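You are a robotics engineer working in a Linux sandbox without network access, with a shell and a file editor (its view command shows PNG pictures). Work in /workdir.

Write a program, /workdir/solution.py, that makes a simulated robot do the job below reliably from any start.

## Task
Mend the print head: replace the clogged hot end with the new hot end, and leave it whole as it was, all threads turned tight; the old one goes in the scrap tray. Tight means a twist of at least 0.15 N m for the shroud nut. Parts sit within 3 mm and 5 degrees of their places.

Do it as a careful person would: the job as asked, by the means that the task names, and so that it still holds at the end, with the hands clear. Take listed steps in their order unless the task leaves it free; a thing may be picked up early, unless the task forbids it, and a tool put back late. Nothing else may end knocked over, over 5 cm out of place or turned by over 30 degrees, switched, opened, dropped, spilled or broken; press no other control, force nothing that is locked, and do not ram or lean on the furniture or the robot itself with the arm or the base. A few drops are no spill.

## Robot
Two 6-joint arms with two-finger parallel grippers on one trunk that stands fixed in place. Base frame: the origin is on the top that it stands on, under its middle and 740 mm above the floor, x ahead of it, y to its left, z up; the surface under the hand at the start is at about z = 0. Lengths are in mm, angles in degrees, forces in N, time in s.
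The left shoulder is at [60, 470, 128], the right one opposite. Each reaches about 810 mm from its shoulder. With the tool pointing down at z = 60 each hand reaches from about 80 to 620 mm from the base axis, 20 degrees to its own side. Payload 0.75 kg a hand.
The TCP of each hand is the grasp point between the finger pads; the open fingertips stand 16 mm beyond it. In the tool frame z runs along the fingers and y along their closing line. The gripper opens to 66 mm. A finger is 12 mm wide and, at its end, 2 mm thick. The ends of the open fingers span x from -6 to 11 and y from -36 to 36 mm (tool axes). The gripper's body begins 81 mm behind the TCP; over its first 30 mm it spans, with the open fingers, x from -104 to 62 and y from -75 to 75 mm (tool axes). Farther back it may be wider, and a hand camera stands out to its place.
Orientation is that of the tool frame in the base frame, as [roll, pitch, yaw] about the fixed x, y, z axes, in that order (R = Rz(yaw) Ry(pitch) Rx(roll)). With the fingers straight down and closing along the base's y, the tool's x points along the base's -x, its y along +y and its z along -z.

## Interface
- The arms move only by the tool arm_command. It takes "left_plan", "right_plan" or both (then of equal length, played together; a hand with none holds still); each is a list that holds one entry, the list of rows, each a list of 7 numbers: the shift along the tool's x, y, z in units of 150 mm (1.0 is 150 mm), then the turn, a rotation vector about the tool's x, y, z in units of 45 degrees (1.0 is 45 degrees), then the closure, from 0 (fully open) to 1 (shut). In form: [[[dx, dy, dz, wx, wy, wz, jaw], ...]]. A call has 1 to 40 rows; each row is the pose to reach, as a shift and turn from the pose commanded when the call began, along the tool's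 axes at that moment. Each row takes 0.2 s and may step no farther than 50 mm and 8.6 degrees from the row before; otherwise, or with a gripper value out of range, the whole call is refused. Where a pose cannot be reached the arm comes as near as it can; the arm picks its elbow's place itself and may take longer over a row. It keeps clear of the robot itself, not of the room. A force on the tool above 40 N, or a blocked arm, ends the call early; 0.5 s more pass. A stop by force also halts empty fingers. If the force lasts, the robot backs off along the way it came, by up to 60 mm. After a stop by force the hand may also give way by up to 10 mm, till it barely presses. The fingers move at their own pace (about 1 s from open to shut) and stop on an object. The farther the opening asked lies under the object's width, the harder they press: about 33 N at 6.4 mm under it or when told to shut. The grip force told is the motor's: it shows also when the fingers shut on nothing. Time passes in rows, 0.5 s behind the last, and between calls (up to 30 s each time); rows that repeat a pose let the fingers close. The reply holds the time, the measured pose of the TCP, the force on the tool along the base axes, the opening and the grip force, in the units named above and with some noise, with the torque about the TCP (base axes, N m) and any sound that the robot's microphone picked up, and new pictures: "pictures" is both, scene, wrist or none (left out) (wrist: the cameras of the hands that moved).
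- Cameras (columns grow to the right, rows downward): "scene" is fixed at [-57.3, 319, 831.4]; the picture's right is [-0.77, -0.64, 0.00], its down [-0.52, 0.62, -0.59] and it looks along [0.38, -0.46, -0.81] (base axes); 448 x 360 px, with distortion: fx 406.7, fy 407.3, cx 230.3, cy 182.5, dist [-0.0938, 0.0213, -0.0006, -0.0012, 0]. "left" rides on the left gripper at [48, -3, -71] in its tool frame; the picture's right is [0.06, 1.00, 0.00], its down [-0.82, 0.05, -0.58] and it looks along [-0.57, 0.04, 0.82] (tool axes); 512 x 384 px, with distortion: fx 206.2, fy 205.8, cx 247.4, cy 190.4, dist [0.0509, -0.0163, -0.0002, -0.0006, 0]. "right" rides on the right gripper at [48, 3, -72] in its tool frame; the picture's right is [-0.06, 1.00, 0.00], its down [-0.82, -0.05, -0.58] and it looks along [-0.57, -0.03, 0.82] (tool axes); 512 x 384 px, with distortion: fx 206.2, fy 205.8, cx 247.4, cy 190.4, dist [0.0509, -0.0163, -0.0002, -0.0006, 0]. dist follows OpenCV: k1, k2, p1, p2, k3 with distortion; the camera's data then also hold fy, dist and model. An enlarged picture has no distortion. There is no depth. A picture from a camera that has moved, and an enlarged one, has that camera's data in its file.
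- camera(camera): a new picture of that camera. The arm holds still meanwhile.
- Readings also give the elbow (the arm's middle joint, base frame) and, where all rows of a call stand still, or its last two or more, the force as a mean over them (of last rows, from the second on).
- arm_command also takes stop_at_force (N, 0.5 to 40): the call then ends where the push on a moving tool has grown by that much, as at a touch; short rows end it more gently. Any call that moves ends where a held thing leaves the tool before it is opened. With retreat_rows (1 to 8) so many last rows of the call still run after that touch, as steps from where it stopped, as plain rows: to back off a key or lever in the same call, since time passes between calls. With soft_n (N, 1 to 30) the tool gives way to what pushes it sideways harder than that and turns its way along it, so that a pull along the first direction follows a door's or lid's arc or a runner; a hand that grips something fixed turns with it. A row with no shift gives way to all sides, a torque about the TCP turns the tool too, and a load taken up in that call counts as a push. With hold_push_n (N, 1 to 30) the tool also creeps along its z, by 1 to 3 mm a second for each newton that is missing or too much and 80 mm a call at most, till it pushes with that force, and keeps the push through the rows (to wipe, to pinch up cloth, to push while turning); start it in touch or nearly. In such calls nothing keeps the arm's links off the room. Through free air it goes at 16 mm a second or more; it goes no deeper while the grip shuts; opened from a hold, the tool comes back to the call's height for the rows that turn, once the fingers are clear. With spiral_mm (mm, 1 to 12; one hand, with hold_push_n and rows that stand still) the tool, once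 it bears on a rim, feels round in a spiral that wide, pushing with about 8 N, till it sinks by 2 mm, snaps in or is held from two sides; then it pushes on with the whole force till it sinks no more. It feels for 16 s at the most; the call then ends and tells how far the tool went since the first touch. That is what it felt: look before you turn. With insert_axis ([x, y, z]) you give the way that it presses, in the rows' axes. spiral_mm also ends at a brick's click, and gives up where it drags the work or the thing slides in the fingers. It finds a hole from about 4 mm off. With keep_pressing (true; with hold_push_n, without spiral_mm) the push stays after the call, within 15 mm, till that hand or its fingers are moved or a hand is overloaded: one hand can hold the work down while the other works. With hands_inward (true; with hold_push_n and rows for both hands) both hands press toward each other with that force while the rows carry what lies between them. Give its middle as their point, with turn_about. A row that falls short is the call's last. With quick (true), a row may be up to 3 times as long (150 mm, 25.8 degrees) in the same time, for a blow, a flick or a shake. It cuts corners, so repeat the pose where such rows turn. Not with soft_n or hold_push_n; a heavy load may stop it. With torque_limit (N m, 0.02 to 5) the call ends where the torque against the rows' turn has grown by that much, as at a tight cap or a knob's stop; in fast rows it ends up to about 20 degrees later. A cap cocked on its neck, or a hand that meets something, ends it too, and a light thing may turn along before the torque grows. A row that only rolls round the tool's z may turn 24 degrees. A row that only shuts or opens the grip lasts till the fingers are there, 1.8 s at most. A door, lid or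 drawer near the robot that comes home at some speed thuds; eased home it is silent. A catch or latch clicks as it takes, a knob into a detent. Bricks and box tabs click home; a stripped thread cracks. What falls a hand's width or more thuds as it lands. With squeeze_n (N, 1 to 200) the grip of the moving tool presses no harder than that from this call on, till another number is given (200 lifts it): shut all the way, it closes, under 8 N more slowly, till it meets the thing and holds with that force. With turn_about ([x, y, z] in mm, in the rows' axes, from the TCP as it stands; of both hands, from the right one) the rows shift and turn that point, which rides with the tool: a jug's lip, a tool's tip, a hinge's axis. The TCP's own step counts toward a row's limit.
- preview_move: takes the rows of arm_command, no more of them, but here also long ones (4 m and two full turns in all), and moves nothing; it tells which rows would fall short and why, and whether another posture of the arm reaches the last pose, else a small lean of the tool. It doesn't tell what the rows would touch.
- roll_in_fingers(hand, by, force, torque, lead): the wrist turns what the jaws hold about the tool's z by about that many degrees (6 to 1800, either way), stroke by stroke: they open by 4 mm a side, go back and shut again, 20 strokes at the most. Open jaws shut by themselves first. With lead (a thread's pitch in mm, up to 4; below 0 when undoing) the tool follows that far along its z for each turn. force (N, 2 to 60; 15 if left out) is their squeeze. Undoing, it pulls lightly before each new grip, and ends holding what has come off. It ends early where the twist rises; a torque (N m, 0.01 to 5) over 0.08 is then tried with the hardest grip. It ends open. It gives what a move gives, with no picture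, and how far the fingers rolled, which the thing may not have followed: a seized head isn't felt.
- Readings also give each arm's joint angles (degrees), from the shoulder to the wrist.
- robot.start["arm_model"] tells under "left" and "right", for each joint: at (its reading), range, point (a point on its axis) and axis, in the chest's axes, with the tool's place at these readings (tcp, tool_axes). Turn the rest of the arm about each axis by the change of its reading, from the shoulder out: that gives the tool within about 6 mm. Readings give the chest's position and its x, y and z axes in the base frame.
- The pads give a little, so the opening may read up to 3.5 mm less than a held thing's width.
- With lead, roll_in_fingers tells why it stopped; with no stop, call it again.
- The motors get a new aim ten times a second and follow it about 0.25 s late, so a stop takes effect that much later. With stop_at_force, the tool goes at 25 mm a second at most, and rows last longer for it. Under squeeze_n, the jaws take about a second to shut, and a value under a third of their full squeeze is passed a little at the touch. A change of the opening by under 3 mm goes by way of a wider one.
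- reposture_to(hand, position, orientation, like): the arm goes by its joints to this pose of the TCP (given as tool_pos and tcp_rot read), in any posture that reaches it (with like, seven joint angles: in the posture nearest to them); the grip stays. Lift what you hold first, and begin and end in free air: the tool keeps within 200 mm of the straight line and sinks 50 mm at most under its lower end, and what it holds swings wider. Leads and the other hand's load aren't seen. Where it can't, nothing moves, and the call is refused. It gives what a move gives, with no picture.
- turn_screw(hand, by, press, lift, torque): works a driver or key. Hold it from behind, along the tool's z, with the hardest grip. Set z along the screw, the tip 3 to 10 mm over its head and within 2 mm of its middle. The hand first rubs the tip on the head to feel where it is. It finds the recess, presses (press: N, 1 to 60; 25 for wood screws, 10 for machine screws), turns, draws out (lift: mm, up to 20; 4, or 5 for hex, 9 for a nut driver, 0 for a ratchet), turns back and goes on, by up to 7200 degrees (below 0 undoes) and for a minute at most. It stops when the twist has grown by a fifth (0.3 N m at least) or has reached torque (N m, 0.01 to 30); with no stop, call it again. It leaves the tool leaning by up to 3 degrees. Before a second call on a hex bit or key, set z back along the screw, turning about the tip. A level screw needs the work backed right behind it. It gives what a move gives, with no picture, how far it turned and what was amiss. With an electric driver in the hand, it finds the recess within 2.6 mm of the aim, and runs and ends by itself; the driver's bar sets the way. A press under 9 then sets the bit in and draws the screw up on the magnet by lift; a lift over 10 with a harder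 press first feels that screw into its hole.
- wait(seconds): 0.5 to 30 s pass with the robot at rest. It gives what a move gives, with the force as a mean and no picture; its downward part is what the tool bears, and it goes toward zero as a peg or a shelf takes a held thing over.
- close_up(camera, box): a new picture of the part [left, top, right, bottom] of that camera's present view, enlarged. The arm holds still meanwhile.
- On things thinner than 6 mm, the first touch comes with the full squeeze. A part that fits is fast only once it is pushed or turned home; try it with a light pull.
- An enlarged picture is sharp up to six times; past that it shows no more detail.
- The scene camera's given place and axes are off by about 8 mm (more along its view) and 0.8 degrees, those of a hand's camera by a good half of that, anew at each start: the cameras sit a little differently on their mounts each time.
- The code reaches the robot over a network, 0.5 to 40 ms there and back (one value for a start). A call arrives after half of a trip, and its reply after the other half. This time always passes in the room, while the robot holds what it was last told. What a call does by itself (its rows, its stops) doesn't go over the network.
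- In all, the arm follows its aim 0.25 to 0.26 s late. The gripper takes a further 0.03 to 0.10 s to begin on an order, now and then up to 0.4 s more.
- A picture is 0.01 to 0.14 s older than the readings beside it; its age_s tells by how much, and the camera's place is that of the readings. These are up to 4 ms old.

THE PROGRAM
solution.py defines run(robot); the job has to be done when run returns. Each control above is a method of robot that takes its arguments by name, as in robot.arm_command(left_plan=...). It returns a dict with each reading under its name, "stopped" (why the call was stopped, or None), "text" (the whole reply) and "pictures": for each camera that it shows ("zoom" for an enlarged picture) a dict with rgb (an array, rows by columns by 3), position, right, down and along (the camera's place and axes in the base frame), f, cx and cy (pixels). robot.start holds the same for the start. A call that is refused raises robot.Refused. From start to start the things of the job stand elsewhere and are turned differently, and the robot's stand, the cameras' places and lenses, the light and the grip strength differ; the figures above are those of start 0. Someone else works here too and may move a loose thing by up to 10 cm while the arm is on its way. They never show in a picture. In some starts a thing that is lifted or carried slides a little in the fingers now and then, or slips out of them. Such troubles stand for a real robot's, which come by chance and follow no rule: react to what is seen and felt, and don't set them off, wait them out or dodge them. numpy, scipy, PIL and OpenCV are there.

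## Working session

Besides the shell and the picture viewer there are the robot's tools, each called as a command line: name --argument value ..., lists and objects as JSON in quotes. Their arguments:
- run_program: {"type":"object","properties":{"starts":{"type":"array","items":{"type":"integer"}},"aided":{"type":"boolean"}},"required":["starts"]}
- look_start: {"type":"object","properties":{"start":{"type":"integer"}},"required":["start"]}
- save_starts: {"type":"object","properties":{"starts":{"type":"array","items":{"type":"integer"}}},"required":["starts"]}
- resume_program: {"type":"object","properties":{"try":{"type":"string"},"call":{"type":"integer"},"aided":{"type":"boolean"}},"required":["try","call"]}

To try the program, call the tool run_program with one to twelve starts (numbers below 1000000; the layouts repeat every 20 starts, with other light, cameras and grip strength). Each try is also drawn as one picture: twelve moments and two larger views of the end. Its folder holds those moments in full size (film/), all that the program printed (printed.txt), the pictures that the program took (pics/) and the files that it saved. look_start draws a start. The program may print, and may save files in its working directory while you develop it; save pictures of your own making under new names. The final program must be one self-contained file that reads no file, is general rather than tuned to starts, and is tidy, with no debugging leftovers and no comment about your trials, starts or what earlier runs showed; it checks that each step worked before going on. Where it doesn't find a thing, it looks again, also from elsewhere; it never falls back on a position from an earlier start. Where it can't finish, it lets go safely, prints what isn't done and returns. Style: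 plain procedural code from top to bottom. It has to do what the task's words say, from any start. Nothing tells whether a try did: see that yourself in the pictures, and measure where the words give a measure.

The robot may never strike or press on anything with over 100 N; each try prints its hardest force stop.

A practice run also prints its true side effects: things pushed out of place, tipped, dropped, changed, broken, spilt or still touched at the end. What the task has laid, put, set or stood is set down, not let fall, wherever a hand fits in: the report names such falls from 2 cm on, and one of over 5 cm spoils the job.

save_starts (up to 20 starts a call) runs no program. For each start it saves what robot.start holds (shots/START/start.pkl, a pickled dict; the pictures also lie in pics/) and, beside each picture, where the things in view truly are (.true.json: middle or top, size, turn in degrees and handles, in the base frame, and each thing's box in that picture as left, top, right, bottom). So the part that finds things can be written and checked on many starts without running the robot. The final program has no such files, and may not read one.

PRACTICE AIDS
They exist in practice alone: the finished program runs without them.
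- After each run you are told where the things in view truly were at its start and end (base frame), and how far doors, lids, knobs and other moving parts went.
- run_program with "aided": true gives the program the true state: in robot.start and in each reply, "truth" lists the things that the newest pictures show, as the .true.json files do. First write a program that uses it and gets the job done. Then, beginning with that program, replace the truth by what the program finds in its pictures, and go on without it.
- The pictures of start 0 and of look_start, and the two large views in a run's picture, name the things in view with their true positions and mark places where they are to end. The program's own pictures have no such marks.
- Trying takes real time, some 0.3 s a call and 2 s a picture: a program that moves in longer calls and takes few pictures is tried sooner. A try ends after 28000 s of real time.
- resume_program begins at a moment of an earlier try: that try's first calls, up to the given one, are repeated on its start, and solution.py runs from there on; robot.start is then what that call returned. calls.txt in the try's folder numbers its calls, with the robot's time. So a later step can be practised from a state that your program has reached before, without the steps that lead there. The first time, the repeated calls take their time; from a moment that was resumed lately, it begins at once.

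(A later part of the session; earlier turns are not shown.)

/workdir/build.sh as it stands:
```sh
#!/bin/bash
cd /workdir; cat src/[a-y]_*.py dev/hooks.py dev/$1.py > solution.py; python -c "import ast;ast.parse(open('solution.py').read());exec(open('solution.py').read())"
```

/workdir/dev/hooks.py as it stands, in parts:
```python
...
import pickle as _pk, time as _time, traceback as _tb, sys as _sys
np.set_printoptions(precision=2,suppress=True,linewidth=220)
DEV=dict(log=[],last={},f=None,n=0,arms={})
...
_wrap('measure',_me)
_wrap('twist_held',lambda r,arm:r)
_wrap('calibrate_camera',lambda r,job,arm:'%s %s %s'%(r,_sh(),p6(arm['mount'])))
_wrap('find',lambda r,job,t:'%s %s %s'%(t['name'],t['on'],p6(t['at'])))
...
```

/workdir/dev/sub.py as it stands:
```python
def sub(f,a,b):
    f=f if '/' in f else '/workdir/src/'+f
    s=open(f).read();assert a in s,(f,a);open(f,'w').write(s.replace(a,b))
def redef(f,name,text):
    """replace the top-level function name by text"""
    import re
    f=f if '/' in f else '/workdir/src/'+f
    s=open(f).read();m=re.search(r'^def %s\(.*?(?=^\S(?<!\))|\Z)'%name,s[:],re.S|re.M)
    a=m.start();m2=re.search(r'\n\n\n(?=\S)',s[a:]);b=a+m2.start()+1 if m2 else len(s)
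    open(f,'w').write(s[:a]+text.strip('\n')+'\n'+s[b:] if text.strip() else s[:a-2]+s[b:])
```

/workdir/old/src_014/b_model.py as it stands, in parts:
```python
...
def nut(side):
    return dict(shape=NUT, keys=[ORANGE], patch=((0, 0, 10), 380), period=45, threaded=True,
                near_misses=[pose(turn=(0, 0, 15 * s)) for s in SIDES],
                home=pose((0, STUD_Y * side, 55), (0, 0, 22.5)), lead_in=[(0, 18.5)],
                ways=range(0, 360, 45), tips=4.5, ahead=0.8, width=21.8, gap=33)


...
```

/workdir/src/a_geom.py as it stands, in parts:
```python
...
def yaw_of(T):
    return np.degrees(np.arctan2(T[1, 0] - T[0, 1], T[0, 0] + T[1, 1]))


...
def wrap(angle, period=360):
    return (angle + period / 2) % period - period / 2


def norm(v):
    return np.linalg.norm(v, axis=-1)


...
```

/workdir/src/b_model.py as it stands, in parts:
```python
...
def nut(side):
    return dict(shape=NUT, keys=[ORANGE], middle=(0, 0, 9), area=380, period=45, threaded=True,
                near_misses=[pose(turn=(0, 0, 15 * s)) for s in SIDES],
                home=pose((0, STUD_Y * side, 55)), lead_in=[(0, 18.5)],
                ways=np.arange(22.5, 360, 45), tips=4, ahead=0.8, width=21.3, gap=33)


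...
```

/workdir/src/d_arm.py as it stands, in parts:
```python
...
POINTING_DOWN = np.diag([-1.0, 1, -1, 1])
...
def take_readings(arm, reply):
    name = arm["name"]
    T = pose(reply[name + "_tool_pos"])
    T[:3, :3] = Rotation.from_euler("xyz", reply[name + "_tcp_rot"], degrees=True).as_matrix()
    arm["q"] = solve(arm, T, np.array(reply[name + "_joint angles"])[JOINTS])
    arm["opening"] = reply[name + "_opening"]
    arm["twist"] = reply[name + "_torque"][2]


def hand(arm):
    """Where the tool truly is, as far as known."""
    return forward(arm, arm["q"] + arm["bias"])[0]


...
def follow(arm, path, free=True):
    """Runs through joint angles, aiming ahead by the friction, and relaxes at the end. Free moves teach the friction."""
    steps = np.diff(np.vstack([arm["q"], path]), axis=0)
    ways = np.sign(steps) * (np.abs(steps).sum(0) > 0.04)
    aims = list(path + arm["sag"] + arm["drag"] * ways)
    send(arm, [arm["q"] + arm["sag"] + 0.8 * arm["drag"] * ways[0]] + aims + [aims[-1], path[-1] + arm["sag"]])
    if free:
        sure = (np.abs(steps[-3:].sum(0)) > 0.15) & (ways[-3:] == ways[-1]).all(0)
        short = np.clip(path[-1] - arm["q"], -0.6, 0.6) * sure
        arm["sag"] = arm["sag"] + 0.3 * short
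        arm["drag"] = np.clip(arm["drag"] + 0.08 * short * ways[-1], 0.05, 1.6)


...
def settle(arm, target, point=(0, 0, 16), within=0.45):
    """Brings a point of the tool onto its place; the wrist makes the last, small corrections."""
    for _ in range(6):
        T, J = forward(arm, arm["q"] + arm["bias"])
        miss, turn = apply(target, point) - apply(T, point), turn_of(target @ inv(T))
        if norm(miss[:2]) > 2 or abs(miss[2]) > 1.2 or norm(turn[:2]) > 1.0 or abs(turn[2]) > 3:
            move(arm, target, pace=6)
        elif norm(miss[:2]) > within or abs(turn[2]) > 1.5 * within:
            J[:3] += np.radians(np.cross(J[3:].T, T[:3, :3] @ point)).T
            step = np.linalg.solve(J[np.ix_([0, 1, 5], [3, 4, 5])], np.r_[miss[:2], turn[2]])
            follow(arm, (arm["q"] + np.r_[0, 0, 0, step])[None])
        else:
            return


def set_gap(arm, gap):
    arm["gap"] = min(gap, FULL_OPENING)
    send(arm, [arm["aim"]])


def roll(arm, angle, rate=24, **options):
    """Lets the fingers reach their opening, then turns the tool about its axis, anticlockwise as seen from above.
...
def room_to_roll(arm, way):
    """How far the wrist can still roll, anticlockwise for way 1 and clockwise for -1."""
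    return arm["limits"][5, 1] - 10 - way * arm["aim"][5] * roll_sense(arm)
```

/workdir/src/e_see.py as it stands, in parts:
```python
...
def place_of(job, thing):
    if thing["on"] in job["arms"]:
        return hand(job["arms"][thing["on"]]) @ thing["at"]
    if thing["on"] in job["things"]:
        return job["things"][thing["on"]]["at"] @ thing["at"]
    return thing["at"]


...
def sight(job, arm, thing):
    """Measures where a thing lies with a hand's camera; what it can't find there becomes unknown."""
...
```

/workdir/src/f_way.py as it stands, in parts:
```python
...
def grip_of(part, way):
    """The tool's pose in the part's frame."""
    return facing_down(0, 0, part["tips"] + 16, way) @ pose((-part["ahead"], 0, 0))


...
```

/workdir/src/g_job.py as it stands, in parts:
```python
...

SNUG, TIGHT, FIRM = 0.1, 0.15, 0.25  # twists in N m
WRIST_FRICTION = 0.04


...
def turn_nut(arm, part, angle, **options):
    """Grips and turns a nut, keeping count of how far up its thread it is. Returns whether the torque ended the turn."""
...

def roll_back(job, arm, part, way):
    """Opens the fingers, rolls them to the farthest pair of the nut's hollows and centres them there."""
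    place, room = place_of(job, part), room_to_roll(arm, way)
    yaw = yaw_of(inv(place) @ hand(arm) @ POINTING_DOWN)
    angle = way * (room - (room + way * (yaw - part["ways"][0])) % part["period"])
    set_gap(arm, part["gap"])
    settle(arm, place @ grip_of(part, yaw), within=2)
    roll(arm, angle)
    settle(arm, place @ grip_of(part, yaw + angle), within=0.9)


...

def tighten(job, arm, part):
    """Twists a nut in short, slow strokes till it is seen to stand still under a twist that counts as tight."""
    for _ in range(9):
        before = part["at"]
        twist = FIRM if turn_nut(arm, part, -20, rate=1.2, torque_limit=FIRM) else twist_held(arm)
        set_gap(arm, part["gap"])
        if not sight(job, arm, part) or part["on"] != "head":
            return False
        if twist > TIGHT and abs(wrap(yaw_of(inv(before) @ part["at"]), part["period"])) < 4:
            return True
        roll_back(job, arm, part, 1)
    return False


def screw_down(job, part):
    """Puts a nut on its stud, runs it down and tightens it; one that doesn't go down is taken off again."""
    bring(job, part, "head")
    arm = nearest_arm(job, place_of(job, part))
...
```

```bash
cd /workdir/dev; python - <<'E'
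from sub import *
redef('g_job.py','twist_held','')
sub('g_job.py','SNUG, TIGHT, FIRM = 0.1, 0.15, 0.25  # twists in N m\nWRIST_FRICTION = 0.04\n','SNUG, TIGHT, FIRM = 0.1, 0.17, 0.25  # twists in N m\n')
sub('d_arm.py','''    arm["twist"] = reply[name + "_torque"][2]\n''','')
sub('/workdir/dev/hooks.py',"\n_wrap('twist_held',lambda r,arm:r)","")
redef('g_job.py','tighten','''
def tighten(job, arm, part):
    """Twists a nut in short, slow strokes till it is seen to stand still under a twist that counts as tight."""
    twist = FIRM
    for _ in range(12):
        before = part["at"]
        reached = turn_nut(arm, part, -20, rate=1.2, torque_limit=twist)
        set_gap(arm, part["gap"])
        if not sight(job, arm, part) or part["on"] != "head":
            break
        if abs(wrap(yaw_of(inv(before) @ part["at"]), part["period"])) < 4:
            if reached:
                return True
            twist = TIGHT
        roll_back(job, arm, part, 1)
    return False
''')
redef('g_job.py','roll_back','''
def roll_back(job, arm, part, way):
    """Opens the fingers, rolls them round the nut as far as they go and centres them on it."""
    place, angle = place_of(job, part), way * room_to_roll(arm, way)
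    yaw = yaw_of(inv(place) @ hand(arm) @ POINTING_DOWN)
    set_gap(arm, part["gap"])
    settle(arm, place @ grip_of(part, yaw), within=2.5)
    roll(arm, angle)
    settle(arm, place @ grip_of(part, yaw + angle), within=1.0)
''')
sub('b_model.py','ways=np.arange(22.5, 360, 45)','ways=range(0, 360, 45)')
sub('b_model.py','width=21.3','width=22')
sub('d_arm.py','if norm(miss[:2]) > 2 or abs(miss[2]) > 1.2 or norm(turn[:2]) > 1.0 or abs(turn[2]) > 3:','if (np.abs([norm(miss[:2]), miss[2], norm(turn[:2]), turn[2]]) > np.add(within, (1.5, 0.7, 0.5, 2.5))).any():')
sub('d_arm.py','''        short = np.clip(path[-1] - arm["q"], -0.6, 0.6) * sure
        arm["sag"] = arm["sag"] + 0.3 * short
''','''        short = np.clip(path[-1] - arm["q"], -0.6, 0.6) * sure
        beyond = path[-1] - np.clip(path[-1], arm["q"] - arm["drag"] - 0.15, arm["q"] + arm["drag"] + 0.15)
        arm["sag"] = arm["sag"] + 0.3 * short + 0.6 * np.clip(beyond, -0.8, 0.8)
''')
E
cd ..; ./build.sh x6; cp -r src old/src_020
```

```text
(no output)
```

run_program --starts '[1,2,3,4,6,7,8,9,10,13,14,17]' --aided true

```text
start 1: the program ran to its end; ended at 1036 s after 537 calls; force stops 0; side effects: none; picture: runs/020_start1/film.png
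truly, at the start (base frame, mm): new hot end middle [262.0, -40.0, 11.0], turned -129.0 degrees; neck clamp middle [307.0, 60.0, 43.0], turned -90.0 degrees; cooling fan middle [279.0, 60.0, 46.0], turned -90.0 degrees; fan shroud middle [282.0, 60.0, 46.0], turned -90.0 degrees; shroud nut middle [307.0, 89.0, 62.0], turned -90.0 degrees; shroud nut middle [307.0, 31.0, 62.0], turned -90.0 degrees; clogged hot end middle [275.0, 60.0, 29.0], turned -90.0 degrees; scrap top [183.0, -189.0, 4.0], turned 40.0 degrees; leaflet middle [532.0, 133.0, 133.0], turned -84.0 degrees; scrap tray middle [183.0, -189.0, 12.0], turned 40.0 degrees
truly, at the end (base frame, mm): new hot end middle [275.0, 60.0, 29.0], turned -90.0 degrees; neck clamp middle [307.0, 60.0, 43.0], turned -90.0 degrees; cooling fan middle [279.0, 60.0, 46.0], turned -90.0 degrees; fan shroud middle [282.0, 61.0, 46.0], turned -90.0 degrees; shroud nut middle [307.0, 89.0, 62.0], turned -44.0 degrees; shroud nut middle [307.0, 31.0, 62.0], turned 154.0 degrees; clogged hot end middle [180.0, -184.0, 15.0], turned -140.0 degrees; scrap top [183.0, -188.0, 4.0], turned 40.0 degrees; scrap tray middle [183.0, -188.0, 12.0], turned 40.0 degrees; leaflet middle [532.0, 133.0, 133.0], turned -84.0 degrees
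Setback: the fan has been moved.
The print head is mended.

start 2: the program ran to its end; ended at 1019 s after 545 calls; force stops 0; side effects: none; picture: runs/020_start2/film.png
truly, at the start (base frame, mm): new hot end middle [384.0, -121.0, 11.0], turned 152.0 degrees; neck clamp middle [307.0, 60.0, 43.0], turned -90.0 degrees; cooling fan middle [279.0, 60.0, 46.0], turned -90.0 degrees; fan shroud middle [282.0, 60.0, 46.0], turned -90.0 degrees; shroud nut middle [307.0, 89.0, 62.0], turned -90.0 degrees; shroud nut middle [307.0, 31.0, 62.0], turned -90.0 degrees; clogged hot end middle [275.0, 60.0, 29.0], turned -90.0 degrees; scrap top [205.0, -148.0, 4.0], turned -115.0 degrees; scrap tray middle [205.0, -148.0, 12.0], turned -115.0 degrees; leaflet middle [537.0, 81.0, 133.0], turned -91.0 degrees
truly, at the end (base frame, mm): new hot end middle [275.0, 60.0, 29.0], turned -90.0 degrees; neck clamp middle [307.0, 60.0, 43.0], turned -90.0 degrees; cooling fan middle [279.0, 60.0, 46.0], turned -90.0 degrees; fan shroud middle [282.0, 59.0, 46.0], turned -90.0 degrees; shroud nut middle [307.0, 89.0, 62.0], turned -64.0 degrees; shroud nut middle [307.0, 31.0, 62.0], turned 109.0 degrees; clogged hot end middle [202.0, -145.0, 15.0], turned -115.0 degrees; scrap top [205.0, -147.0, 4.0], turned -115.0 degrees; scrap tray middle [205.0, -147.0, 12.0], turned -115.0 degrees; leaflet middle [537.0, 81.0, 133.0], turned -91.0 degrees
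Setback: the shroud has slipped.
Setback: the shroud has been moved.
The print head is mended.

start 3: the program ran to its end; ended at 2155 s after 1314 calls; force stops 0; side effects: none; picture: runs/020_start3/film.png
truly, at the start (base frame, mm): new hot end middle [354.0, 105.0, 11.0], turned -20.0 degrees; neck clamp middle [257.0, 60.0, 43.0], turned -90.0 degrees; cooling fan middle [229.0, 60.0, 46.0], turned -90.0 degrees; fan shroud middle [232.0, 60.0, 46.0], turned -90.0 degrees; shroud nut middle [257.0, 89.0, 62.0], turned -90.0 degrees; shroud nut middle [257.0, 31.0, 62.0], turned -90.0 degrees; clogged hot end middle [225.0, 60.0, 29.0], turned -90.0 degrees; scrap top [263.0, -162.0, 4.0], turned 163.0 degrees; leaflet middle [516.0, -8.0, 133.0], turned -89.0 degrees; scrap tray middle [263.0, -162.0, 12.0], turned 163.0 degrees
truly, at the end (base frame, mm): new hot end middle [225.0, 60.0, 29.0], turned -90.0 degrees; neck clamp middle [257.0, 60.0, 43.0], turned -90.0 degrees; cooling fan middle [229.0, 60.0, 46.0], turned -90.0 degrees; fan shroud middle [233.0, 60.0, 46.0], turned -90.0 degrees; shroud nut middle [257.0, 89.0, 62.0], turned 86.0 degrees; shroud nut middle [224.0, 158.0, 7.0], turned -20.0 degrees; clogged hot end middle [265.0, -156.0, 15.0], turned 163.0 degrees; scrap top [263.0, -162.0, 4.0], turned 163.0 degrees; scrap tray middle [263.0, -162.0, 12.0], turned 163.0 degrees
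Setback: the right nut doesn't come tight.
Setback: the right nut doesn't come tight.
Setback: the right nut doesn't come tight.
Setback: the right nut doesn't go in.
Setback: stopped in row 15 (left hand): the held thing left the tool; the commanded pose is now the measured one.
Setback: stopped in row 10 (left hand): the held thing left the tool; the commanded pose is now the measured one.
Setback: the right nut has slipped.
Setback: the right nut has slipped.
Not done: tighten the right nut; check the tray.

start 4: the program ran to its end; ended at 1048 s after 552 calls; force stops 0; side effects: none; picture: runs/020_start4/film.png
truly, at the start (base frame, mm): new hot end middle [388.0, 203.0, 11.0], turned -59.0 degrees; neck clamp middle [357.0, 60.0, 43.0], turned -90.0 degrees; cooling fan middle [329.0, 60.0, 46.0], turned -90.0 degrees; fan shroud middle [332.0, 60.0, 46.0], turned -90.0 degrees; shroud nut middle [357.0, 89.0, 62.0], turned -90.0 degrees; shroud nut middle [357.0, 31.0, 62.0], turned -90.0 degrees; clogged hot end middle [325.0, 60.0, 29.0], turned -90.0 degrees; scrap top [341.0, -176.0, 4.0], turned -107.0 degrees; scrap tray middle [341.0, -176.0, 12.0], turned -107.0 degrees; leaflet middle [608.0, -16.0, 133.0], turned -90.0 degrees
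truly, at the end (base frame, mm): new hot end middle [325.0, 60.0, 29.0], turned -90.0 degrees; neck clamp middle [357.0, 60.0, 43.0], turned -90.0 degrees; cooling fan middle [329.0, 60.0, 46.0], turned -90.0 degrees; fan shroud middle [333.0, 60.0, 46.0], turned -90.0 degrees; shroud nut middle [357.0, 89.0, 62.0], turned 14.0 degrees; shroud nut middle [357.0, 31.0, 62.0], turned 94.0 degrees; clogged hot end middle [336.0, -172.0, 15.0], turned -107.0 degrees; scrap top [341.0, -176.0, 4.0], turned -107.0 degrees; scrap tray middle [341.0, -176.0, 12.0], turned -107.0 degrees
Setback: the right nut isn't where it was.
The print head is mended.

start 6: the program ran to its end; ended at 1084 s after 558 calls; force stops 0; side effects: none; picture: runs/020_start6/film.png
truly, at the start (base frame, mm): new hot end middle [329.0, -60.0, 11.0], turned -54.0 degrees; neck clamp middle [257.0, 60.0, 43.0], turned -90.0 degrees; cooling fan middle [229.0, 60.0, 46.0], turned -90.0 degrees; fan shroud middle [232.0, 60.0, 46.0], turned -90.0 degrees; shroud nut middle [257.0, 89.0, 62.0], turned -90.0 degrees; shroud nut middle [257.0, 31.0, 62.0], turned -90.0 degrees; clogged hot end middle [225.0, 60.0, 29.0], turned -90.0 degrees; scrap top [278.0, -233.0, 4.0], turned 153.0 degrees; leaflet middle [511.0, 24.0, 133.0], turned -89.0 degrees; scrap tray middle [278.0, -233.0, 12.0], turned 153.0 degrees
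truly, at the end (base frame, mm): new hot end middle [225.0, 60.0, 29.0], turned -90.0 degrees; neck clamp middle [257.0, 60.0, 43.0], turned -90.0 degrees; cooling fan middle [229.0, 60.0, 46.0], turned -90.0 degrees; fan shroud middle [233.0, 60.0, 46.0], turned -90.0 degrees; shroud nut middle [257.0, 89.0, 62.0], turned -4.0 degrees; shroud nut middle [257.0, 31.0, 62.0], turned 167.0 degrees; clogged hot end middle [280.0, -227.0, 15.0], turned 153.0 degrees; scrap top [278.0, -233.0, 4.0], turned 153.0 degrees; scrap tray middle [278.0, -233.0, 12.0], turned 153.0 degrees
Setback: stopped in row 10 (left hand): the held thing left the tool; the commanded pose is now the measured one.
The print head is mended.

start 7: the program ran to its end; ended at 1009 s after 538 calls; force stops 0; side effects: none; picture: runs/020_start7/film.png
truly, at the start (base frame, mm): new hot end middle [184.0, -41.0, 11.0], turned 132.0 degrees; neck clamp middle [357.0, 60.0, 43.0], turned -90.0 degrees; cooling fan middle [329.0, 60.0, 46.0], turned -90.0 degrees; fan shroud middle [332.0, 60.0, 46.0], turned -90.0 degrees; shroud nut middle [357.0, 89.0, 62.0], turned -90.0 degrees; shroud nut middle [357.0, 31.0, 62.0], turned -90.0 degrees; clogged hot end middle [325.0, 60.0, 29.0], turned -90.0 degrees; scrap top [262.0, -231.0, 4.0], turned -78.0 degrees; scrap tray middle [262.0, -231.0, 12.0], turned -78.0 degrees; leaflet middle [580.0, 44.0, 133.0], turned -95.0 degrees
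truly, at the end (base frame, mm): new hot end middle [325.0, 60.0, 29.0], turned -90.0 degrees; neck clamp middle [357.0, 60.0, 43.0], turned -90.0 degrees; cooling fan middle [329.0, 60.0, 46.0], turned -90.0 degrees; fan shroud middle [333.0, 60.0, 46.0], turned -90.0 degrees; shroud nut middle [357.0, 89.0, 62.0], turned -70.0 degrees; shroud nut middle [357.0, 31.0, 62.0], turned 75.0 degrees; clogged hot end middle [267.0, -227.0, 15.0], turned 102.0 degrees; scrap top [263.0, -231.0, 4.0], turned -78.0 degrees; scrap tray middle [263.0, -231.0, 12.0], turned -78.0 degrees
Setback: the fan has slipped.
Setback: the shroud has been moved.
The print head is mended.

start 8: the program ran to its end; ended at 969 s after 526 calls; force stops 0; side effects: none; picture: runs/020_start8/film.png
truly, at the start (base frame, mm): new hot end middle [279.0, -74.0, 11.0], turned -66.0 degrees; neck clamp middle [307.0, 60.0, 43.0], turned -90.0 degrees; cooling fan middle [279.0, 60.0, 46.0], turned -90.0 degrees; fan shroud middle [282.0, 60.0, 46.0], turned -90.0 degrees; shroud nut middle [307.0, 89.0, 62.0], turned -90.0 degrees; shroud nut middle [307.0, 31.0, 62.0], turned -90.0 degrees; clogged hot end middle [275.0, 60.0, 29.0], turned -90.0 degrees; scrap top [324.0, -219.0, 4.0], turned -91.0 degrees; leaflet middle [544.0, 155.0, 133.0], turned -95.0 degrees; scrap tray middle [324.0, -219.0, 12.0], turned -91.0 degrees
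truly, at the end (base frame, mm): new hot end middle [275.0, 60.0, 29.0], turned -90.0 degrees; cooling fan middle [279.0, 60.0, 46.0], turned -90.0 degrees; fan shroud middle [283.0, 60.0, 46.0], turned -90.0 degrees; shroud nut middle [307.0, 89.0, 62.0], turned 86.0 degrees; shroud nut middle [307.0, 31.0, 62.0], turned 145.0 degrees; clogged hot end middle [319.0, -218.0, 15.0], turned -91.0 degrees; scrap top [325.0, -218.0, 4.0], turned -91.0 degrees; scrap tray middle [325.0, -218.0, 12.0], turned -91.0 degrees; leaflet middle [544.0, 155.0, 133.0], turned -95.0 degrees
The print head is mended.

start 9: the program ran to its end; ended at 1018 s after 537 calls; force stops 0; side effects: none; picture: runs/020_start9/film.png
truly, at the start (base frame, mm): new hot end middle [294.0, -63.0, 11.0], turned 96.0 degrees; neck clamp middle [307.0, 60.0, 43.0], turned -90.0 degrees; cooling fan middle [279.0, 60.0, 46.0], turned -90.0 degrees; fan shroud middle [282.0, 60.0, 46.0], turned -90.0 degrees; shroud nut middle [307.0, 89.0, 62.0], turned -90.0 degrees; shroud nut middle [307.0, 31.0, 62.0], turned -90.0 degrees; clogged hot end middle [275.0, 60.0, 29.0], turned -90.0 degrees; scrap top [226.0, -215.0, 4.0], turned -116.0 degrees; scrap tray middle [226.0, -215.0, 12.0], turned -116.0 degrees; leaflet middle [581.0, -48.0, 133.0], turned -91.0 degrees
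truly, at the end (base frame, mm): new hot end middle [275.0, 60.0, 29.0], turned -90.0 degrees; neck clamp middle [307.0, 60.0, 43.0], turned -90.0 degrees; cooling fan middle [279.0, 60.0, 46.0], turned -90.0 degrees; fan shroud middle [283.0, 59.0, 46.0], turned -90.0 degrees; shroud nut middle [307.0, 89.0, 62.0], turned -43.0 degrees; shroud nut middle [307.0, 31.0, 62.0], turned 177.0 degrees; clogged hot end middle [223.0, -212.0, 15.0], turned -116.0 degrees; scrap top [227.0, -215.0, 4.0], turned -116.0 degrees; scrap tray middle [227.0, -215.0, 12.0], turned -116.0 degrees
Setback: the shroud has been moved.
The print head is mended.

start 10: the program ran to its end; ended at 966 s after 519 calls; force stops 0; side effects: none; picture: runs/020_start10/film.png
truly, at the start (base frame, mm): new hot end middle [419.0, 156.0, 11.0], turned -5.0 degrees; neck clamp middle [307.0, 60.0, 43.0], turned -90.0 degrees; cooling fan middle [279.0, 60.0, 46.0], turned -90.0 degrees; fan shroud middle [282.0, 60.0, 46.0], turned -90.0 degrees; shroud nut middle [307.0, 89.0, 62.0], turned -90.0 degrees; shroud nut middle [307.0, 31.0, 62.0], turned -90.0 degrees; clogged hot end middle [275.0, 60.0, 29.0], turned -90.0 degrees; scrap top [317.0, -275.0, 4.0], turned -127.0 degrees; scrap tray middle [317.0, -275.0, 12.0], turned -127.0 degrees; leaflet middle [584.0, 1.0, 133.0], turned -91.0 degrees
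truly, at the end (base frame, mm): new hot end middle [275.0, 60.0, 29.0], turned -90.0 degrees; neck clamp middle [307.0, 60.0, 43.0], turned -90.0 degrees; cooling fan middle [279.0, 60.0, 46.0], turned -90.0 degrees; fan shroud middle [283.0, 60.0, 46.0], turned -90.0 degrees; shroud nut middle [307.0, 89.0, 62.0], turned -40.0 degrees; shroud nut middle [307.0, 31.0, 62.0], turned 121.0 degrees; clogged hot end middle [315.0, -270.0, 15.0], turned -127.0 degrees; scrap top [317.0, -275.0, 4.0], turned -127.0 degrees; scrap tray middle [317.0, -275.0, 12.0], turned -127.0 degrees
The print head is mended.

start 13: the program ran to its end; ended at 1008 s after 525 calls; force stops 0; side effects: none; picture: runs/020_start13/film.png
truly, at the start (base frame, mm): new hot end middle [332.0, -68.0, 11.0], turned -119.0 degrees; neck clamp middle [257.0, 60.0, 43.0], turned -90.0 degrees; cooling fan middle [229.0, 60.0, 46.0], turned -90.0 degrees; fan shroud middle [232.0, 60.0, 46.0], turned -90.0 degrees; shroud nut middle [257.0, 89.0, 62.0], turned -90.0 degrees; shroud nut middle [257.0, 31.0, 62.0], turned -90.0 degrees; clogged hot end middle [225.0, 60.0, 29.0], turned -90.0 degrees; scrap top [307.0, -206.0, 4.0], turned -79.0 degrees; scrap tray middle [307.0, -206.0, 12.0], turned -79.0 degrees; leaflet middle [512.0, 46.0, 133.0], turned -91.0 degrees
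truly, at the end (base frame, mm): new hot end middle [225.0, 60.0, 29.0], turned -90.0 degrees; cooling fan middle [229.0, 60.0, 46.0], turned -90.0 degrees; fan shroud middle [233.0, 60.0, 46.0], turned -90.0 degrees; shroud nut middle [257.0, 89.0, 62.0], turned -7.0 degrees; shroud nut middle [257.0, 31.0, 62.0], turned 168.0 degrees; clogged hot end middle [302.0, -205.0, 15.0], turned -79.0 degrees; scrap top [308.0, -205.0, 4.0], turned -79.0 degrees; scrap tray middle [308.0, -205.0, 12.0], turned -79.0 degrees
Setback: the fan has been moved.
The print head is mended.

start 14: the program ran to its end; ended at 1026 s after 538 calls; force stops 0; side effects: none; picture: runs/020_start14/film.png
truly, at the start (base frame, mm): new hot end middle [318.0, -69.0, 11.0], turned 37.0 degrees; neck clamp middle [307.0, 60.0, 43.0], turned -90.0 degrees; cooling fan middle [279.0, 60.0, 46.0], turned -90.0 degrees; fan shroud middle [282.0, 60.0, 46.0], turned -90.0 degrees; shroud nut middle [307.0, 89.0, 62.0], turned -90.0 degrees; shroud nut middle [307.0, 31.0, 62.0], turned -90.0 degrees; clogged hot end middle [275.0, 60.0, 29.0], turned -90.0 degrees; scrap top [182.0, -85.0, 4.0], turned -173.0 degrees; scrap tray middle [182.0, -85.0, 12.0], turned -173.0 degrees; leaflet middle [566.0, 61.0, 133.0], turned -93.0 degrees
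truly, at the end (base frame, mm): new hot end middle [275.0, 60.0, 29.0], turned -90.0 degrees; neck clamp middle [307.0, 60.0, 43.0], turned -90.0 degrees; cooling fan middle [279.0, 60.0, 46.0], turned -90.0 degrees; fan shroud middle [282.0, 59.0, 46.0], turned -90.0 degrees; shroud nut middle [307.0, 89.0, 62.0], turned -44.0 degrees; shroud nut middle [307.0, 31.0, 62.0], turned 178.0 degrees; clogged hot end middle [182.0, -87.0, 15.0], turned 7.0 degrees; scrap top [182.0, -83.0, 4.0], turned -173.0 degrees; scrap tray middle [182.0, -83.0, 12.0], turned -173.0 degrees
The print head is mended.

start 17: the program ran to its end; ended at 977 s after 506 calls; force stops 0; side effects: none; picture: runs/020_start17/film.png
truly, at the start (base frame, mm): new hot end middle [433.0, 62.0, 11.0], turned 157.0 degrees; neck clamp middle [357.0, 60.0, 43.0], turned -90.0 degrees; cooling fan middle [329.0, 60.0, 46.0], turned -90.0 degrees; fan shroud middle [332.0, 60.0, 46.0], turned -90.0 degrees; shroud nut middle [357.0, 89.0, 62.0], turned -90.0 degrees; shroud nut middle [357.0, 31.0, 62.0], turned -90.0 degrees; clogged hot end middle [325.0, 60.0, 29.0], turned -90.0 degrees; scrap top [155.0, -101.0, 4.0], turned -142.0 degrees; leaflet middle [577.0, 139.0, 133.0], turned -89.0 degrees; scrap tray middle [155.0, -101.0, 12.0], turned -142.0 degrees
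truly, at the end (base frame, mm): new hot end middle [325.0, 60.0, 29.0], turned -90.0 degrees; neck clamp middle [357.0, 60.0, 43.0], turned -90.0 degrees; cooling fan middle [329.0, 60.0, 46.0], turned -90.0 degrees; fan shroud middle [333.0, 60.0, 46.0], turned -90.0 degrees; shroud nut middle [357.0, 89.0, 62.0], turned -51.0 degrees; shroud nut middle [357.0, 31.0, 62.0], turned 120.0 degrees; clogged hot end middle [153.0, -97.0, 15.0], turned -142.0 degrees; scrap top [155.0, -100.0, 4.0], turned -142.0 degrees; scrap tray middle [155.0, -100.0, 12.0], turned -142.0 degrees; leaflet middle [577.0, 139.0, 133.0], turned -89.0 degrees
Setback: the shroud has been moved.
The print head is mended.
```

```bash
cd /workdir; grep -h "PRINT\|STOP\|SOUND\|Traceback\| mount \| lower \| tighten \|CHECKP\| pick_up \| set_down " runs/020_start3/notes.txt | awk '{n=substr($1,2)+0} n>=300' | cut -c1-125 | head -70
```

```text
[300 581s] pick_up === left fan on left [ 3.8  0.1 18.9] [179.9   0.6   0.6]
[320 607s] lower fan -0.2
[324 610s] mount === left fan on head [-0.1 -0.5 -0.1] [-0.2  0.1  0.1]
[324 610s] CHECKPOINT bring shroud head
[334 626s] pick_up === left shroud on left [ 4.1 -0.8 21.5] [179.9   0.1   0.6]
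[348 651s] lower shroud -0.3
[352 654s] mount === left shroud on head [ 0.1  1.3 -0.2] [ 0.4 -1.2 -0. ]
[352 654s] CHECKPOINT screw_down left nut
[359 664s] pick_up === left left nut on left [ 0.6 -0.1 21. ] [  0.1 179.7   0.2]
[376 694s] lower left nut 0.9
[380 698s] mount === left left nut on head [ 0.2 -0.3  6.4] [   0.5   -0.2 -160.2]
[416 784s] STOP arm_command stopped in row 8 (left hand): the torque grew by the amount asked; the commanded pose is now the 
[438 818s] STOP arm_command stopped in row 8 (left hand): the torque grew by the amount asked; the commanded pose is now the 
[441 819s] tighten === left left nut on head [-0.5  1.8  0.1] [ -0.3   0.2 175.9]
[442 821s] CHECKPOINT screw_down right nut
[452 836s] pick_up === left right nut on left [-0.1 -0.  19.6] [-179.9    0.2    0.1]
[466 859s] lower right nut 0.9
[470 862s] mount === left right nut on head [-0.2  0.7  6.9] [  -0.2   -1.  -113.7]
[501 934s] STOP arm_command stopped in row 15 (left hand): the torque grew by the amount asked; the commanded pose is now the
[509 944s] STOP arm_command stopped in row 3 (left hand): the torque grew by the amount asked; the commanded pose is now the 
[517 952s] STOP arm_command stopped in row 4 (left hand): the torque grew by the amount asked; the commanded pose is now the 
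[523 958s] STOP arm_command stopped in row 3 (left hand): the torque grew by the amount asked; the commanded pose is now the 
[528 961s] STOP arm_command stopped in row 4 (left hand): the torque grew by the amount asked; the commanded pose is now the 
[533 967s] STOP arm_command stopped in row 4 (left hand): the torque grew by the amount asked; the commanded pose is now the 
[538 970s] STOP arm_command stopped in row 4 (left hand): the torque grew by the amount asked; the commanded pose is now the 
[591 1069s] pick_up === left right nut on left [ 0.7 -0.2 19.5] [-114.7  138.6   -0.4]
[598 1081s] set_down === left right nut on table [250.3 163.1  -0. ] [ 0.   0.  17.8]
[598 1081s] PRINT Setback: the right nut doesn't come tight.
[608 1097s] pick_up === left right nut on left [ 0.7  0.1 18.8] [  68.9 -165.9   -0. ]
[619 1115s] lower right nut 0.6
[623 1118s] mount === left right nut on head [-0.5  1.   6.9] [-0.9 -0.2 18.6]
[655 1190s] STOP arm_command stopped in row 13 (left hand): the torque grew by the amount asked; the commanded pose is now th
[662 1200s] STOP arm_command stopped in row 3 (left hand): the torque grew by the amount asked; the commanded pose is now the
[669 1207s] STOP arm_command stopped in row 3 (left hand): the torque grew by the amount asked; the commanded pose is now the
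[675 1212s] STOP arm_command stopped in row 4 (left hand): the torque grew by the amount asked; the commanded pose is now the
[680 1216s] STOP arm_command stopped in row 3 (left hand): the torque grew by the amount asked; the commanded pose is now the
[685 1220s] STOP arm_command stopped in row 3 (left hand): the torque grew by the amount asked; the commanded pose is now the
[692 1226s] STOP arm_command stopped in row 4 (left hand): the torque grew by the amount asked; the commanded pose is now the
[740 1318s] pick_up === left right nut on left [-0.3 -0.1 20.8] [140.2 112.6   0.2]
[747 1330s] set_down === left right nut on table [218.8 177.3  -0.1] [  -0.    -0.  -159.3]
[747 1330s] PRINT Setback: the right nut doesn't come tight.
[758 1348s] pick_up === left right nut on left [ 0.6 -0.5 20.3] [166.3  68.9  -0.8]
[772 1371s] lower right nut 0.7
[776 1374s] mount === left right nut on head [-0.1  1.3  6.9] [   0.    -1.  -158.6]
[808 1445s] STOP arm_command stopped in row 13 (left hand): the torque grew by the amount asked; the commanded pose is now th
[813 1453s] STOP arm_command stopped in row 4 (left hand): the torque grew by the amount asked; the commanded pose is now the
[820 1459s] STOP arm_command stopped in row 4 (left hand): the torque grew by the amount asked; the commanded pose is now the
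[825 1463s] STOP arm_command stopped in row 3 (left hand): the torque grew by the amount asked; the commanded pose is now the
[830 1469s] STOP arm_command stopped in row 4 (left hand): the torque grew by the amount asked; the commanded pose is now the
[835 1475s] STOP arm_command stopped in row 3 (left hand): the torque grew by the amount asked; the commanded pose is now the
[840 1481s] STOP arm_command stopped in row 4 (left hand): the torque grew by the amount asked; the commanded pose is now the
[893 1584s] pick_up === left right nut on left [ 2.1 -0.9 20.6] [ 113.3 -139.5    0. ]
[900 1596s] set_down === left right nut on table [217.4 162.7   0. ] [ 0.  -0.  19.8]
[900 1596s] PRINT Setback: the right nut doesn't come tight.
[909 1611s] pick_up === left right nut on left [ 0.4  0.1 20. ] [  69.2 -165.7   -0.2]
[926 1639s] lower right nut 10.1
[926 1639s] !! mount the right nut doesn't go in
[926 1639s] PRINT Setback: the right nut doesn't go in.
[943 1666s] lower right nut 0.6
[947 1669s] mount === left right nut on head [0.  0.9 6.9] [-0.8 -0.1 20.7]
[981 1744s] STOP arm_command stopped in row 15 (left hand): the torque grew by the amount asked; the commanded pose is now th
[986 1750s] STOP arm_command stopped in row 3 (left hand): the torque grew by the amount asked; the commanded pose is now the
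[991 1754s] STOP arm_command stopped in row 3 (left hand): the torque grew by the amount asked; the commanded pose is now the
[996 1758s] STOP arm_command stopped in row 3 (left hand): the torque grew by the amount asked; the commanded pose is now the
[1001 1763s] STOP arm_command stopped in row 3 (left hand): the torque grew by the amount asked; the commanded pose is now th
[1006 1767s] STOP arm_command stopped in row 3 (left hand): the torque grew by the amount asked; the commanded pose is now th
[1011 1772s] STOP arm_command stopped in row 3 (left hand): the torque grew by the amount asked; the commanded pose is now th
[1033 1800s] STOP arm_command stopped in row 15 (left hand): the held thing left the tool; the commanded pose is now the meas
[1033 1800s] !! pick_up stopped in row 15 (left hand): the held thing left the tool; the commanded pose is now the measured o
[1033 1800s] PRINT Setback: stopped in row 15 (left hand): the held thing left the tool; the commanded pose is now the measur
```

```bash
cd /workdir && ls && wc -l src/* && cat src/g_job.py
```

```text
build.sh
dev
old
pics
runs
shots
solution.py
src
start0
  132 src/a_geom.py
  119 src/b_model.py
  197 src/c_fit.py
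  202 src/d_arm.py
  222 src/e_see.py
  178 src/f_way.py
  254 src/g_job.py
   80 src/h_run.py
 1384 total


# ---------------------------------------------------------------- handling the parts

SNUG, TIGHT, FIRM = 0.1, 0.17, 0.25  # twists in N m


def holds(arm, part):
    return part["width"] - 4.5 < arm["opening"] < part["width"] + 3


def reach_for(job, arm, part, later=()):
    """Sets the open fingers round a part, looking again on the way down."""
    grip, first = best_grip(job, arm, part, later), place_of(job, part)
    hover = 26 - apply(inv(grip), part["shape"]["corners"])[:, 2].min()
    arm["gap"] = FULL_OPENING
    travel(job, arm, drawn_back(first @ grip, hover + 28))
    for step in range(5):
        before = place_of(job, part)
        if not sight(job, arm, part):
            raise Setback("the %s isn't where it was" % part["name"])
        change = inv(before) @ place_of(job, part)
        if norm(change[:3, 3]) > 15 or norm(turn_of(change)) > 25:
            raise Setback("the %s has been moved" % part["name"])
        if step and norm(change[:3, 3]) < 2.5:
            break
        arm["gap"] = part["gap"]
        move(arm, drawn_back(place_of(job, part) @ grip, hover), pace=10)
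    target = within_reach(arm, place_of(job, part) @ grip)
    move(arm, drawn_back(target, hover - 4), target, pace=6)
    settle(arm, target, within=0.8)


def turn_nut(arm, part, angle, **options):
    """Grips and turns a nut, keeping count of how far up its thread it is. Returns whether the torque ended the turn."""
    before, arm["gap"] = arm["q"][5], 0
    stopped = roll(arm, angle, **options)
    angle = (arm["q"][5] - before) * roll_sense(arm)
    part["height"] = np.clip(part["height"], 0, THREAD_LENGTH) + THREAD_PITCH * angle / 360
    height = np.clip(part["height"], 0, THREAD_LENGTH)
    part["at"] = raised(part["home"], height) @ pose(turn=(0, 0, yaw_of(part["at"]) + angle))
    if not holds(arm, part):
        raise Setback("the fingers came off the %s" % part["name"])
    return stopped


def roll_back(job, arm, part, way):
    """Opens the fingers, rolls them round the nut as far as they go and centres them on it."""
    place, angle = place_of(job, part), way * room_to_roll(arm, way)
    yaw = yaw_of(inv(place) @ hand(arm) @ POINTING_DOWN)
    set_gap(arm, part["gap"])
    settle(arm, place @ grip_of(part, yaw), within=2.5)
    roll(arm, angle)
    settle(arm, place @ grip_of(part, yaw + angle), within=1.0)


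def unscrew(job, arm, part):
    """Turns the nut till a light pull lifts it."""
    for _ in range(14):
        turn_nut(arm, part, room_to_roll(arm, 1))
        if part["height"] > THREAD_LENGTH:
            before = hand(arm)
            move(arm, raised(before, 6.5), pace=3, free=False)
            if hand(arm)[2, 3] - before[2, 3] > 3.5:
                part["at"] = raised(part["at"], hand(arm)[2, 3] - before[2, 3])
                return
        roll_back(job, arm, part, -1)
    raise Setback("the %s doesn't come off" % part["name"])


def lift_clear(job, arm, part):
    points = apply(place_of(job, part), part["shape"]["samples"][:, 0])
    target = raised(hand(arm), max(12, 9 - height_over(relief(job, part, 8), points).min()))
    move(arm, target, pace=5, free=False)
    if not holds(arm, part) or hand(arm)[2, 3] < target[2, 3] - 9:
        raise Setback("the %s didn't come along" % part["name"])


def pick_up(job, arm, part, later):
    reach_for(job, arm, part, later)
    part.update(handled=True, tries=0)
    if part["threaded"] and part["on"] == "head":
        unscrew(job, arm, part)
    else:
        set_gap(arm, 0)
    if not holds(arm, part):
        raise Setback("the fingers missed the %s" % part["name"])
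    part.update(at=inv(hand(arm)) @ place_of(job, part), on=arm["name"])
    lift_clear(job, arm, part)


def let_go(job, arm, part):
    part.update(at=place_of(job, part), on="astray")
    set_gap(arm, part["gap"])
    move(arm, drawn_back(hand(arm), 34), pace=8)
    sight(job, arm, part)


def set_down(job, arm, part, spot):
    planned = part["at"]
    travel(job, arm, raised(spot, 30) @ inv(planned))
    sight_in_hand(job, arm, part)
    if not holds(arm, part) or norm(turn_of(inv(planned) @ part["at"])) > 12:
        raise Setback("the %s has slipped" % part["name"])
    for height in (13, -4):
        move(arm, raised(spot, height) @ inv(part["at"]), pace=4, free=False)
        if place_of(job, part)[2, 3] - spot[2, 3] > max(height, 2) + 5:
            job["felt"].append(apply(place_of(job, part), part["shape"]["corners"]))
            raise Setback("something lies under the %s" % part["name"])
    let_go(job, arm, part)


def scrap(job, arm, part):
    """Looks at the tray from over one of its ends, then lays the held part in its middle."""
    tray = job["things"]["tray"]
    turn = min((pose((0, 0, 4), (0, 0, yaw)) for yaw in (90, -90)),
               key=lambda T: awkwardness(job, arm, tray["at"] @ T @ inv(part["at"])))
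    before = tray["at"]
    travel(job, arm, raised(before @ turn, 50) @ inv(part["at"]) @ pose((55, 0, 0)))
    if not sight(job, arm, tray) or norm(tray["at"][:3, 3] - before[:3, 3]) > 15:
        tray["on"] = None
        raise Setback("the tray isn't where it was")
    set_down(job, arm, part, tray["at"] @ turn)


def lower(job, arm, part, seat):
    """Feels the held part down onto its seat in short steps. Returns how far above it the part stays."""
    first = height = place_of(job, part)[2, 3] - seat[2, 3]
    stalls = 0
    while stalls < 3:
        step = 12 if 16 < height < first - 8 and not stalls else 5 + stalls
        wiggle(arm, raised(seat, height - step) @ inv(part["at"]))
        sunk, height = height - place_of(job, part)[2, 3] + seat[2, 3], place_of(job, part)[2, 3] - seat[2, 3]
        stalls += sunk < 1.2
        if height < 1.2 and sunk < step - 2 or height < -4:
            break
    return height


def mount(job, arm, part):
    """Lines the held part up over its home, lowers it there and lets go; a nut is left on its thread's start."""
    home, rest = job["things"]["head"]["at"] @ part["home"], 0
    if part["threaded"]:
        yaw, rest = yaw_of(inv(home) @ place_of(job, part)), THREAD_LENGTH
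        home = min((home @ pose(turn=(0, 0, yaw + turn)) for turn in (0, 60, -60)),
                   key=lambda T: awkwardness(job, arm, T @ inv(part["at"])))
    x, z = part["lead_in"][0]
    part["tries"] += 1
    travel(job, arm, home @ pose((x, 0, z + 14)) @ inv(part["at"]))
    for x, z in [(x, z + 3)] + part["lead_in"]:
        if not (holds(arm, part) and sight_in_hand(job, arm, part) and grips_well(part)):
            raise Setback("the %s has slipped" % part["name"])
        if not sight_head(job, arm):
            raise Setback("the print head can't be made out past the %s" % part["name"])
        move(arm, home @ pose((x, 0, z)) @ inv(part["at"]), pace=6)
        if (x, z) in part["lead_in"]:
            settle(arm, home @ pose((x, 0, z)) @ inv(part["at"]), part["at"][:3, 3])
    if abs(lower(job, arm, part, raised(home, rest))) > 2.2:
        raise Setback("the %s doesn't go in" % part["name"])
    part["height"] = rest
    let_go(job, arm, part)


def bring(job, part, goal):
    """Takes a part to the table, the tray or the head, by way of the table where one grip can't do it all."""
    tray = job["things"]["tray"]
    for _ in range(10):
        for thing in [tray] * (goal == "tray") + [part]:
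            if not thing["on"]:
                find(job, thing)
        if part["on"] == goal:
            return
        here = place_of(job, part)
        there = tray["at"] if goal == "tray" else job["things"]["head"]["at"] @ part["home"]
        arm, taker = nearest_arm(job, here, there), nearest_arm(job, there)
        if part["on"] in job["arms"]:
            arm = job["arms"][part["on"]]
        else:
            arm = arm if strain(arm, here) < EASY_STRETCH else nearest_arm(job, here)
            pick_up(job, arm, part, [there] if goal == "head" and not part["threaded"] else [])
        too_far = arm is not taker and strain(arm, there) > EASY_STRETCH
        if goal == "table" or too_far or part["tries"] > 1 or not grips_well(part):
            set_down(job, arm, part, free_spot(job, arm, part, [arm, taker]))
        elif goal == "tray":
            scrap(job, arm, part)
        else:
            mount(job, arm, part)
    raise Setback("the %s won't stay where it is put" % part["name"])


def tighten(job, arm, part):
    """Twists a nut in short, slow strokes till it is seen to stand still under a twist that counts as tight."""
    twist = FIRM
    for _ in range(12):
        before = part["at"]
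        reached = turn_nut(arm, part, -20, rate=1.2, torque_limit=twist)
        set_gap(arm, part["gap"])
        if not sight(job, arm, part) or part["on"] != "head":
            break
        if abs(wrap(yaw_of(inv(before) @ part["at"]), part["period"])) < 4:
            if reached:
                return True
            twist = TIGHT
        roll_back(job, arm, part, 1)
    return False


def screw_down(job, part):
    """Puts a nut on its stud, runs it down and tightens it; one that doesn't go down is taken off again."""
    bring(job, part, "head")
    arm = nearest_arm(job, place_of(job, part))
    reach_for(job, arm, part)
    for _ in range(13):
        if part["on"] != "head":
            break
        snug = turn_nut(arm, part, -room_to_roll(arm, -1), torque_limit=SNUG)
        roll_back(job, arm, part, 1)
        if snug and sight(job, arm, part) and part["on"] == "head":
            part["height"] = part["at"][2, 3] - part["home"][2, 3]
            if part["height"] < 1.5 and tighten(job, arm, part):
                move(arm, drawn_back(hand(arm), 34), pace=8)
                return
    if part["on"] == "head" and sight(job, arm, part) and part["at"][2, 3] - part["home"][2, 3] > 1.5:
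        bring(job, part, "table")
    raise Setback("the %s doesn't come tight" % part["name"])


def back_off(job):
    """After a setback: notes what has left the fingers, frees an empty hand and lifts both clear."""
    for arm in job["arms"].values():
        if things_on(job, arm["name"]):
            take_readings(arm, job["robot"].wait(seconds=0.5))
        for part in things_on(job, arm["name"]):
            if not holds(arm, part):
                part.update(at=place_of(job, part), on=None)
        if arm["gap"] == 0 and not things_on(job, arm["name"]):
            set_gap(arm, arm["opening"] + 12)
        if hand(arm)[2, 3] < 110:
            move(arm, raised(hand(arm), 115 - hand(arm)[2, 3]), pace=8, free=False)


def persist(job, step, *arguments):
    """Tries a step till it works, backing off after each setback. Returns whether it did."""
    for _ in range(8):
        try:
            if job["upset"]:
                back_off(job)
                job["upset"] = False
            step(job, *arguments)
            return True
        except (Setback, job["robot"].Refused) as setback:
            print("Setback: %s." % setback)
            job["upset"] = True
    return False
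```

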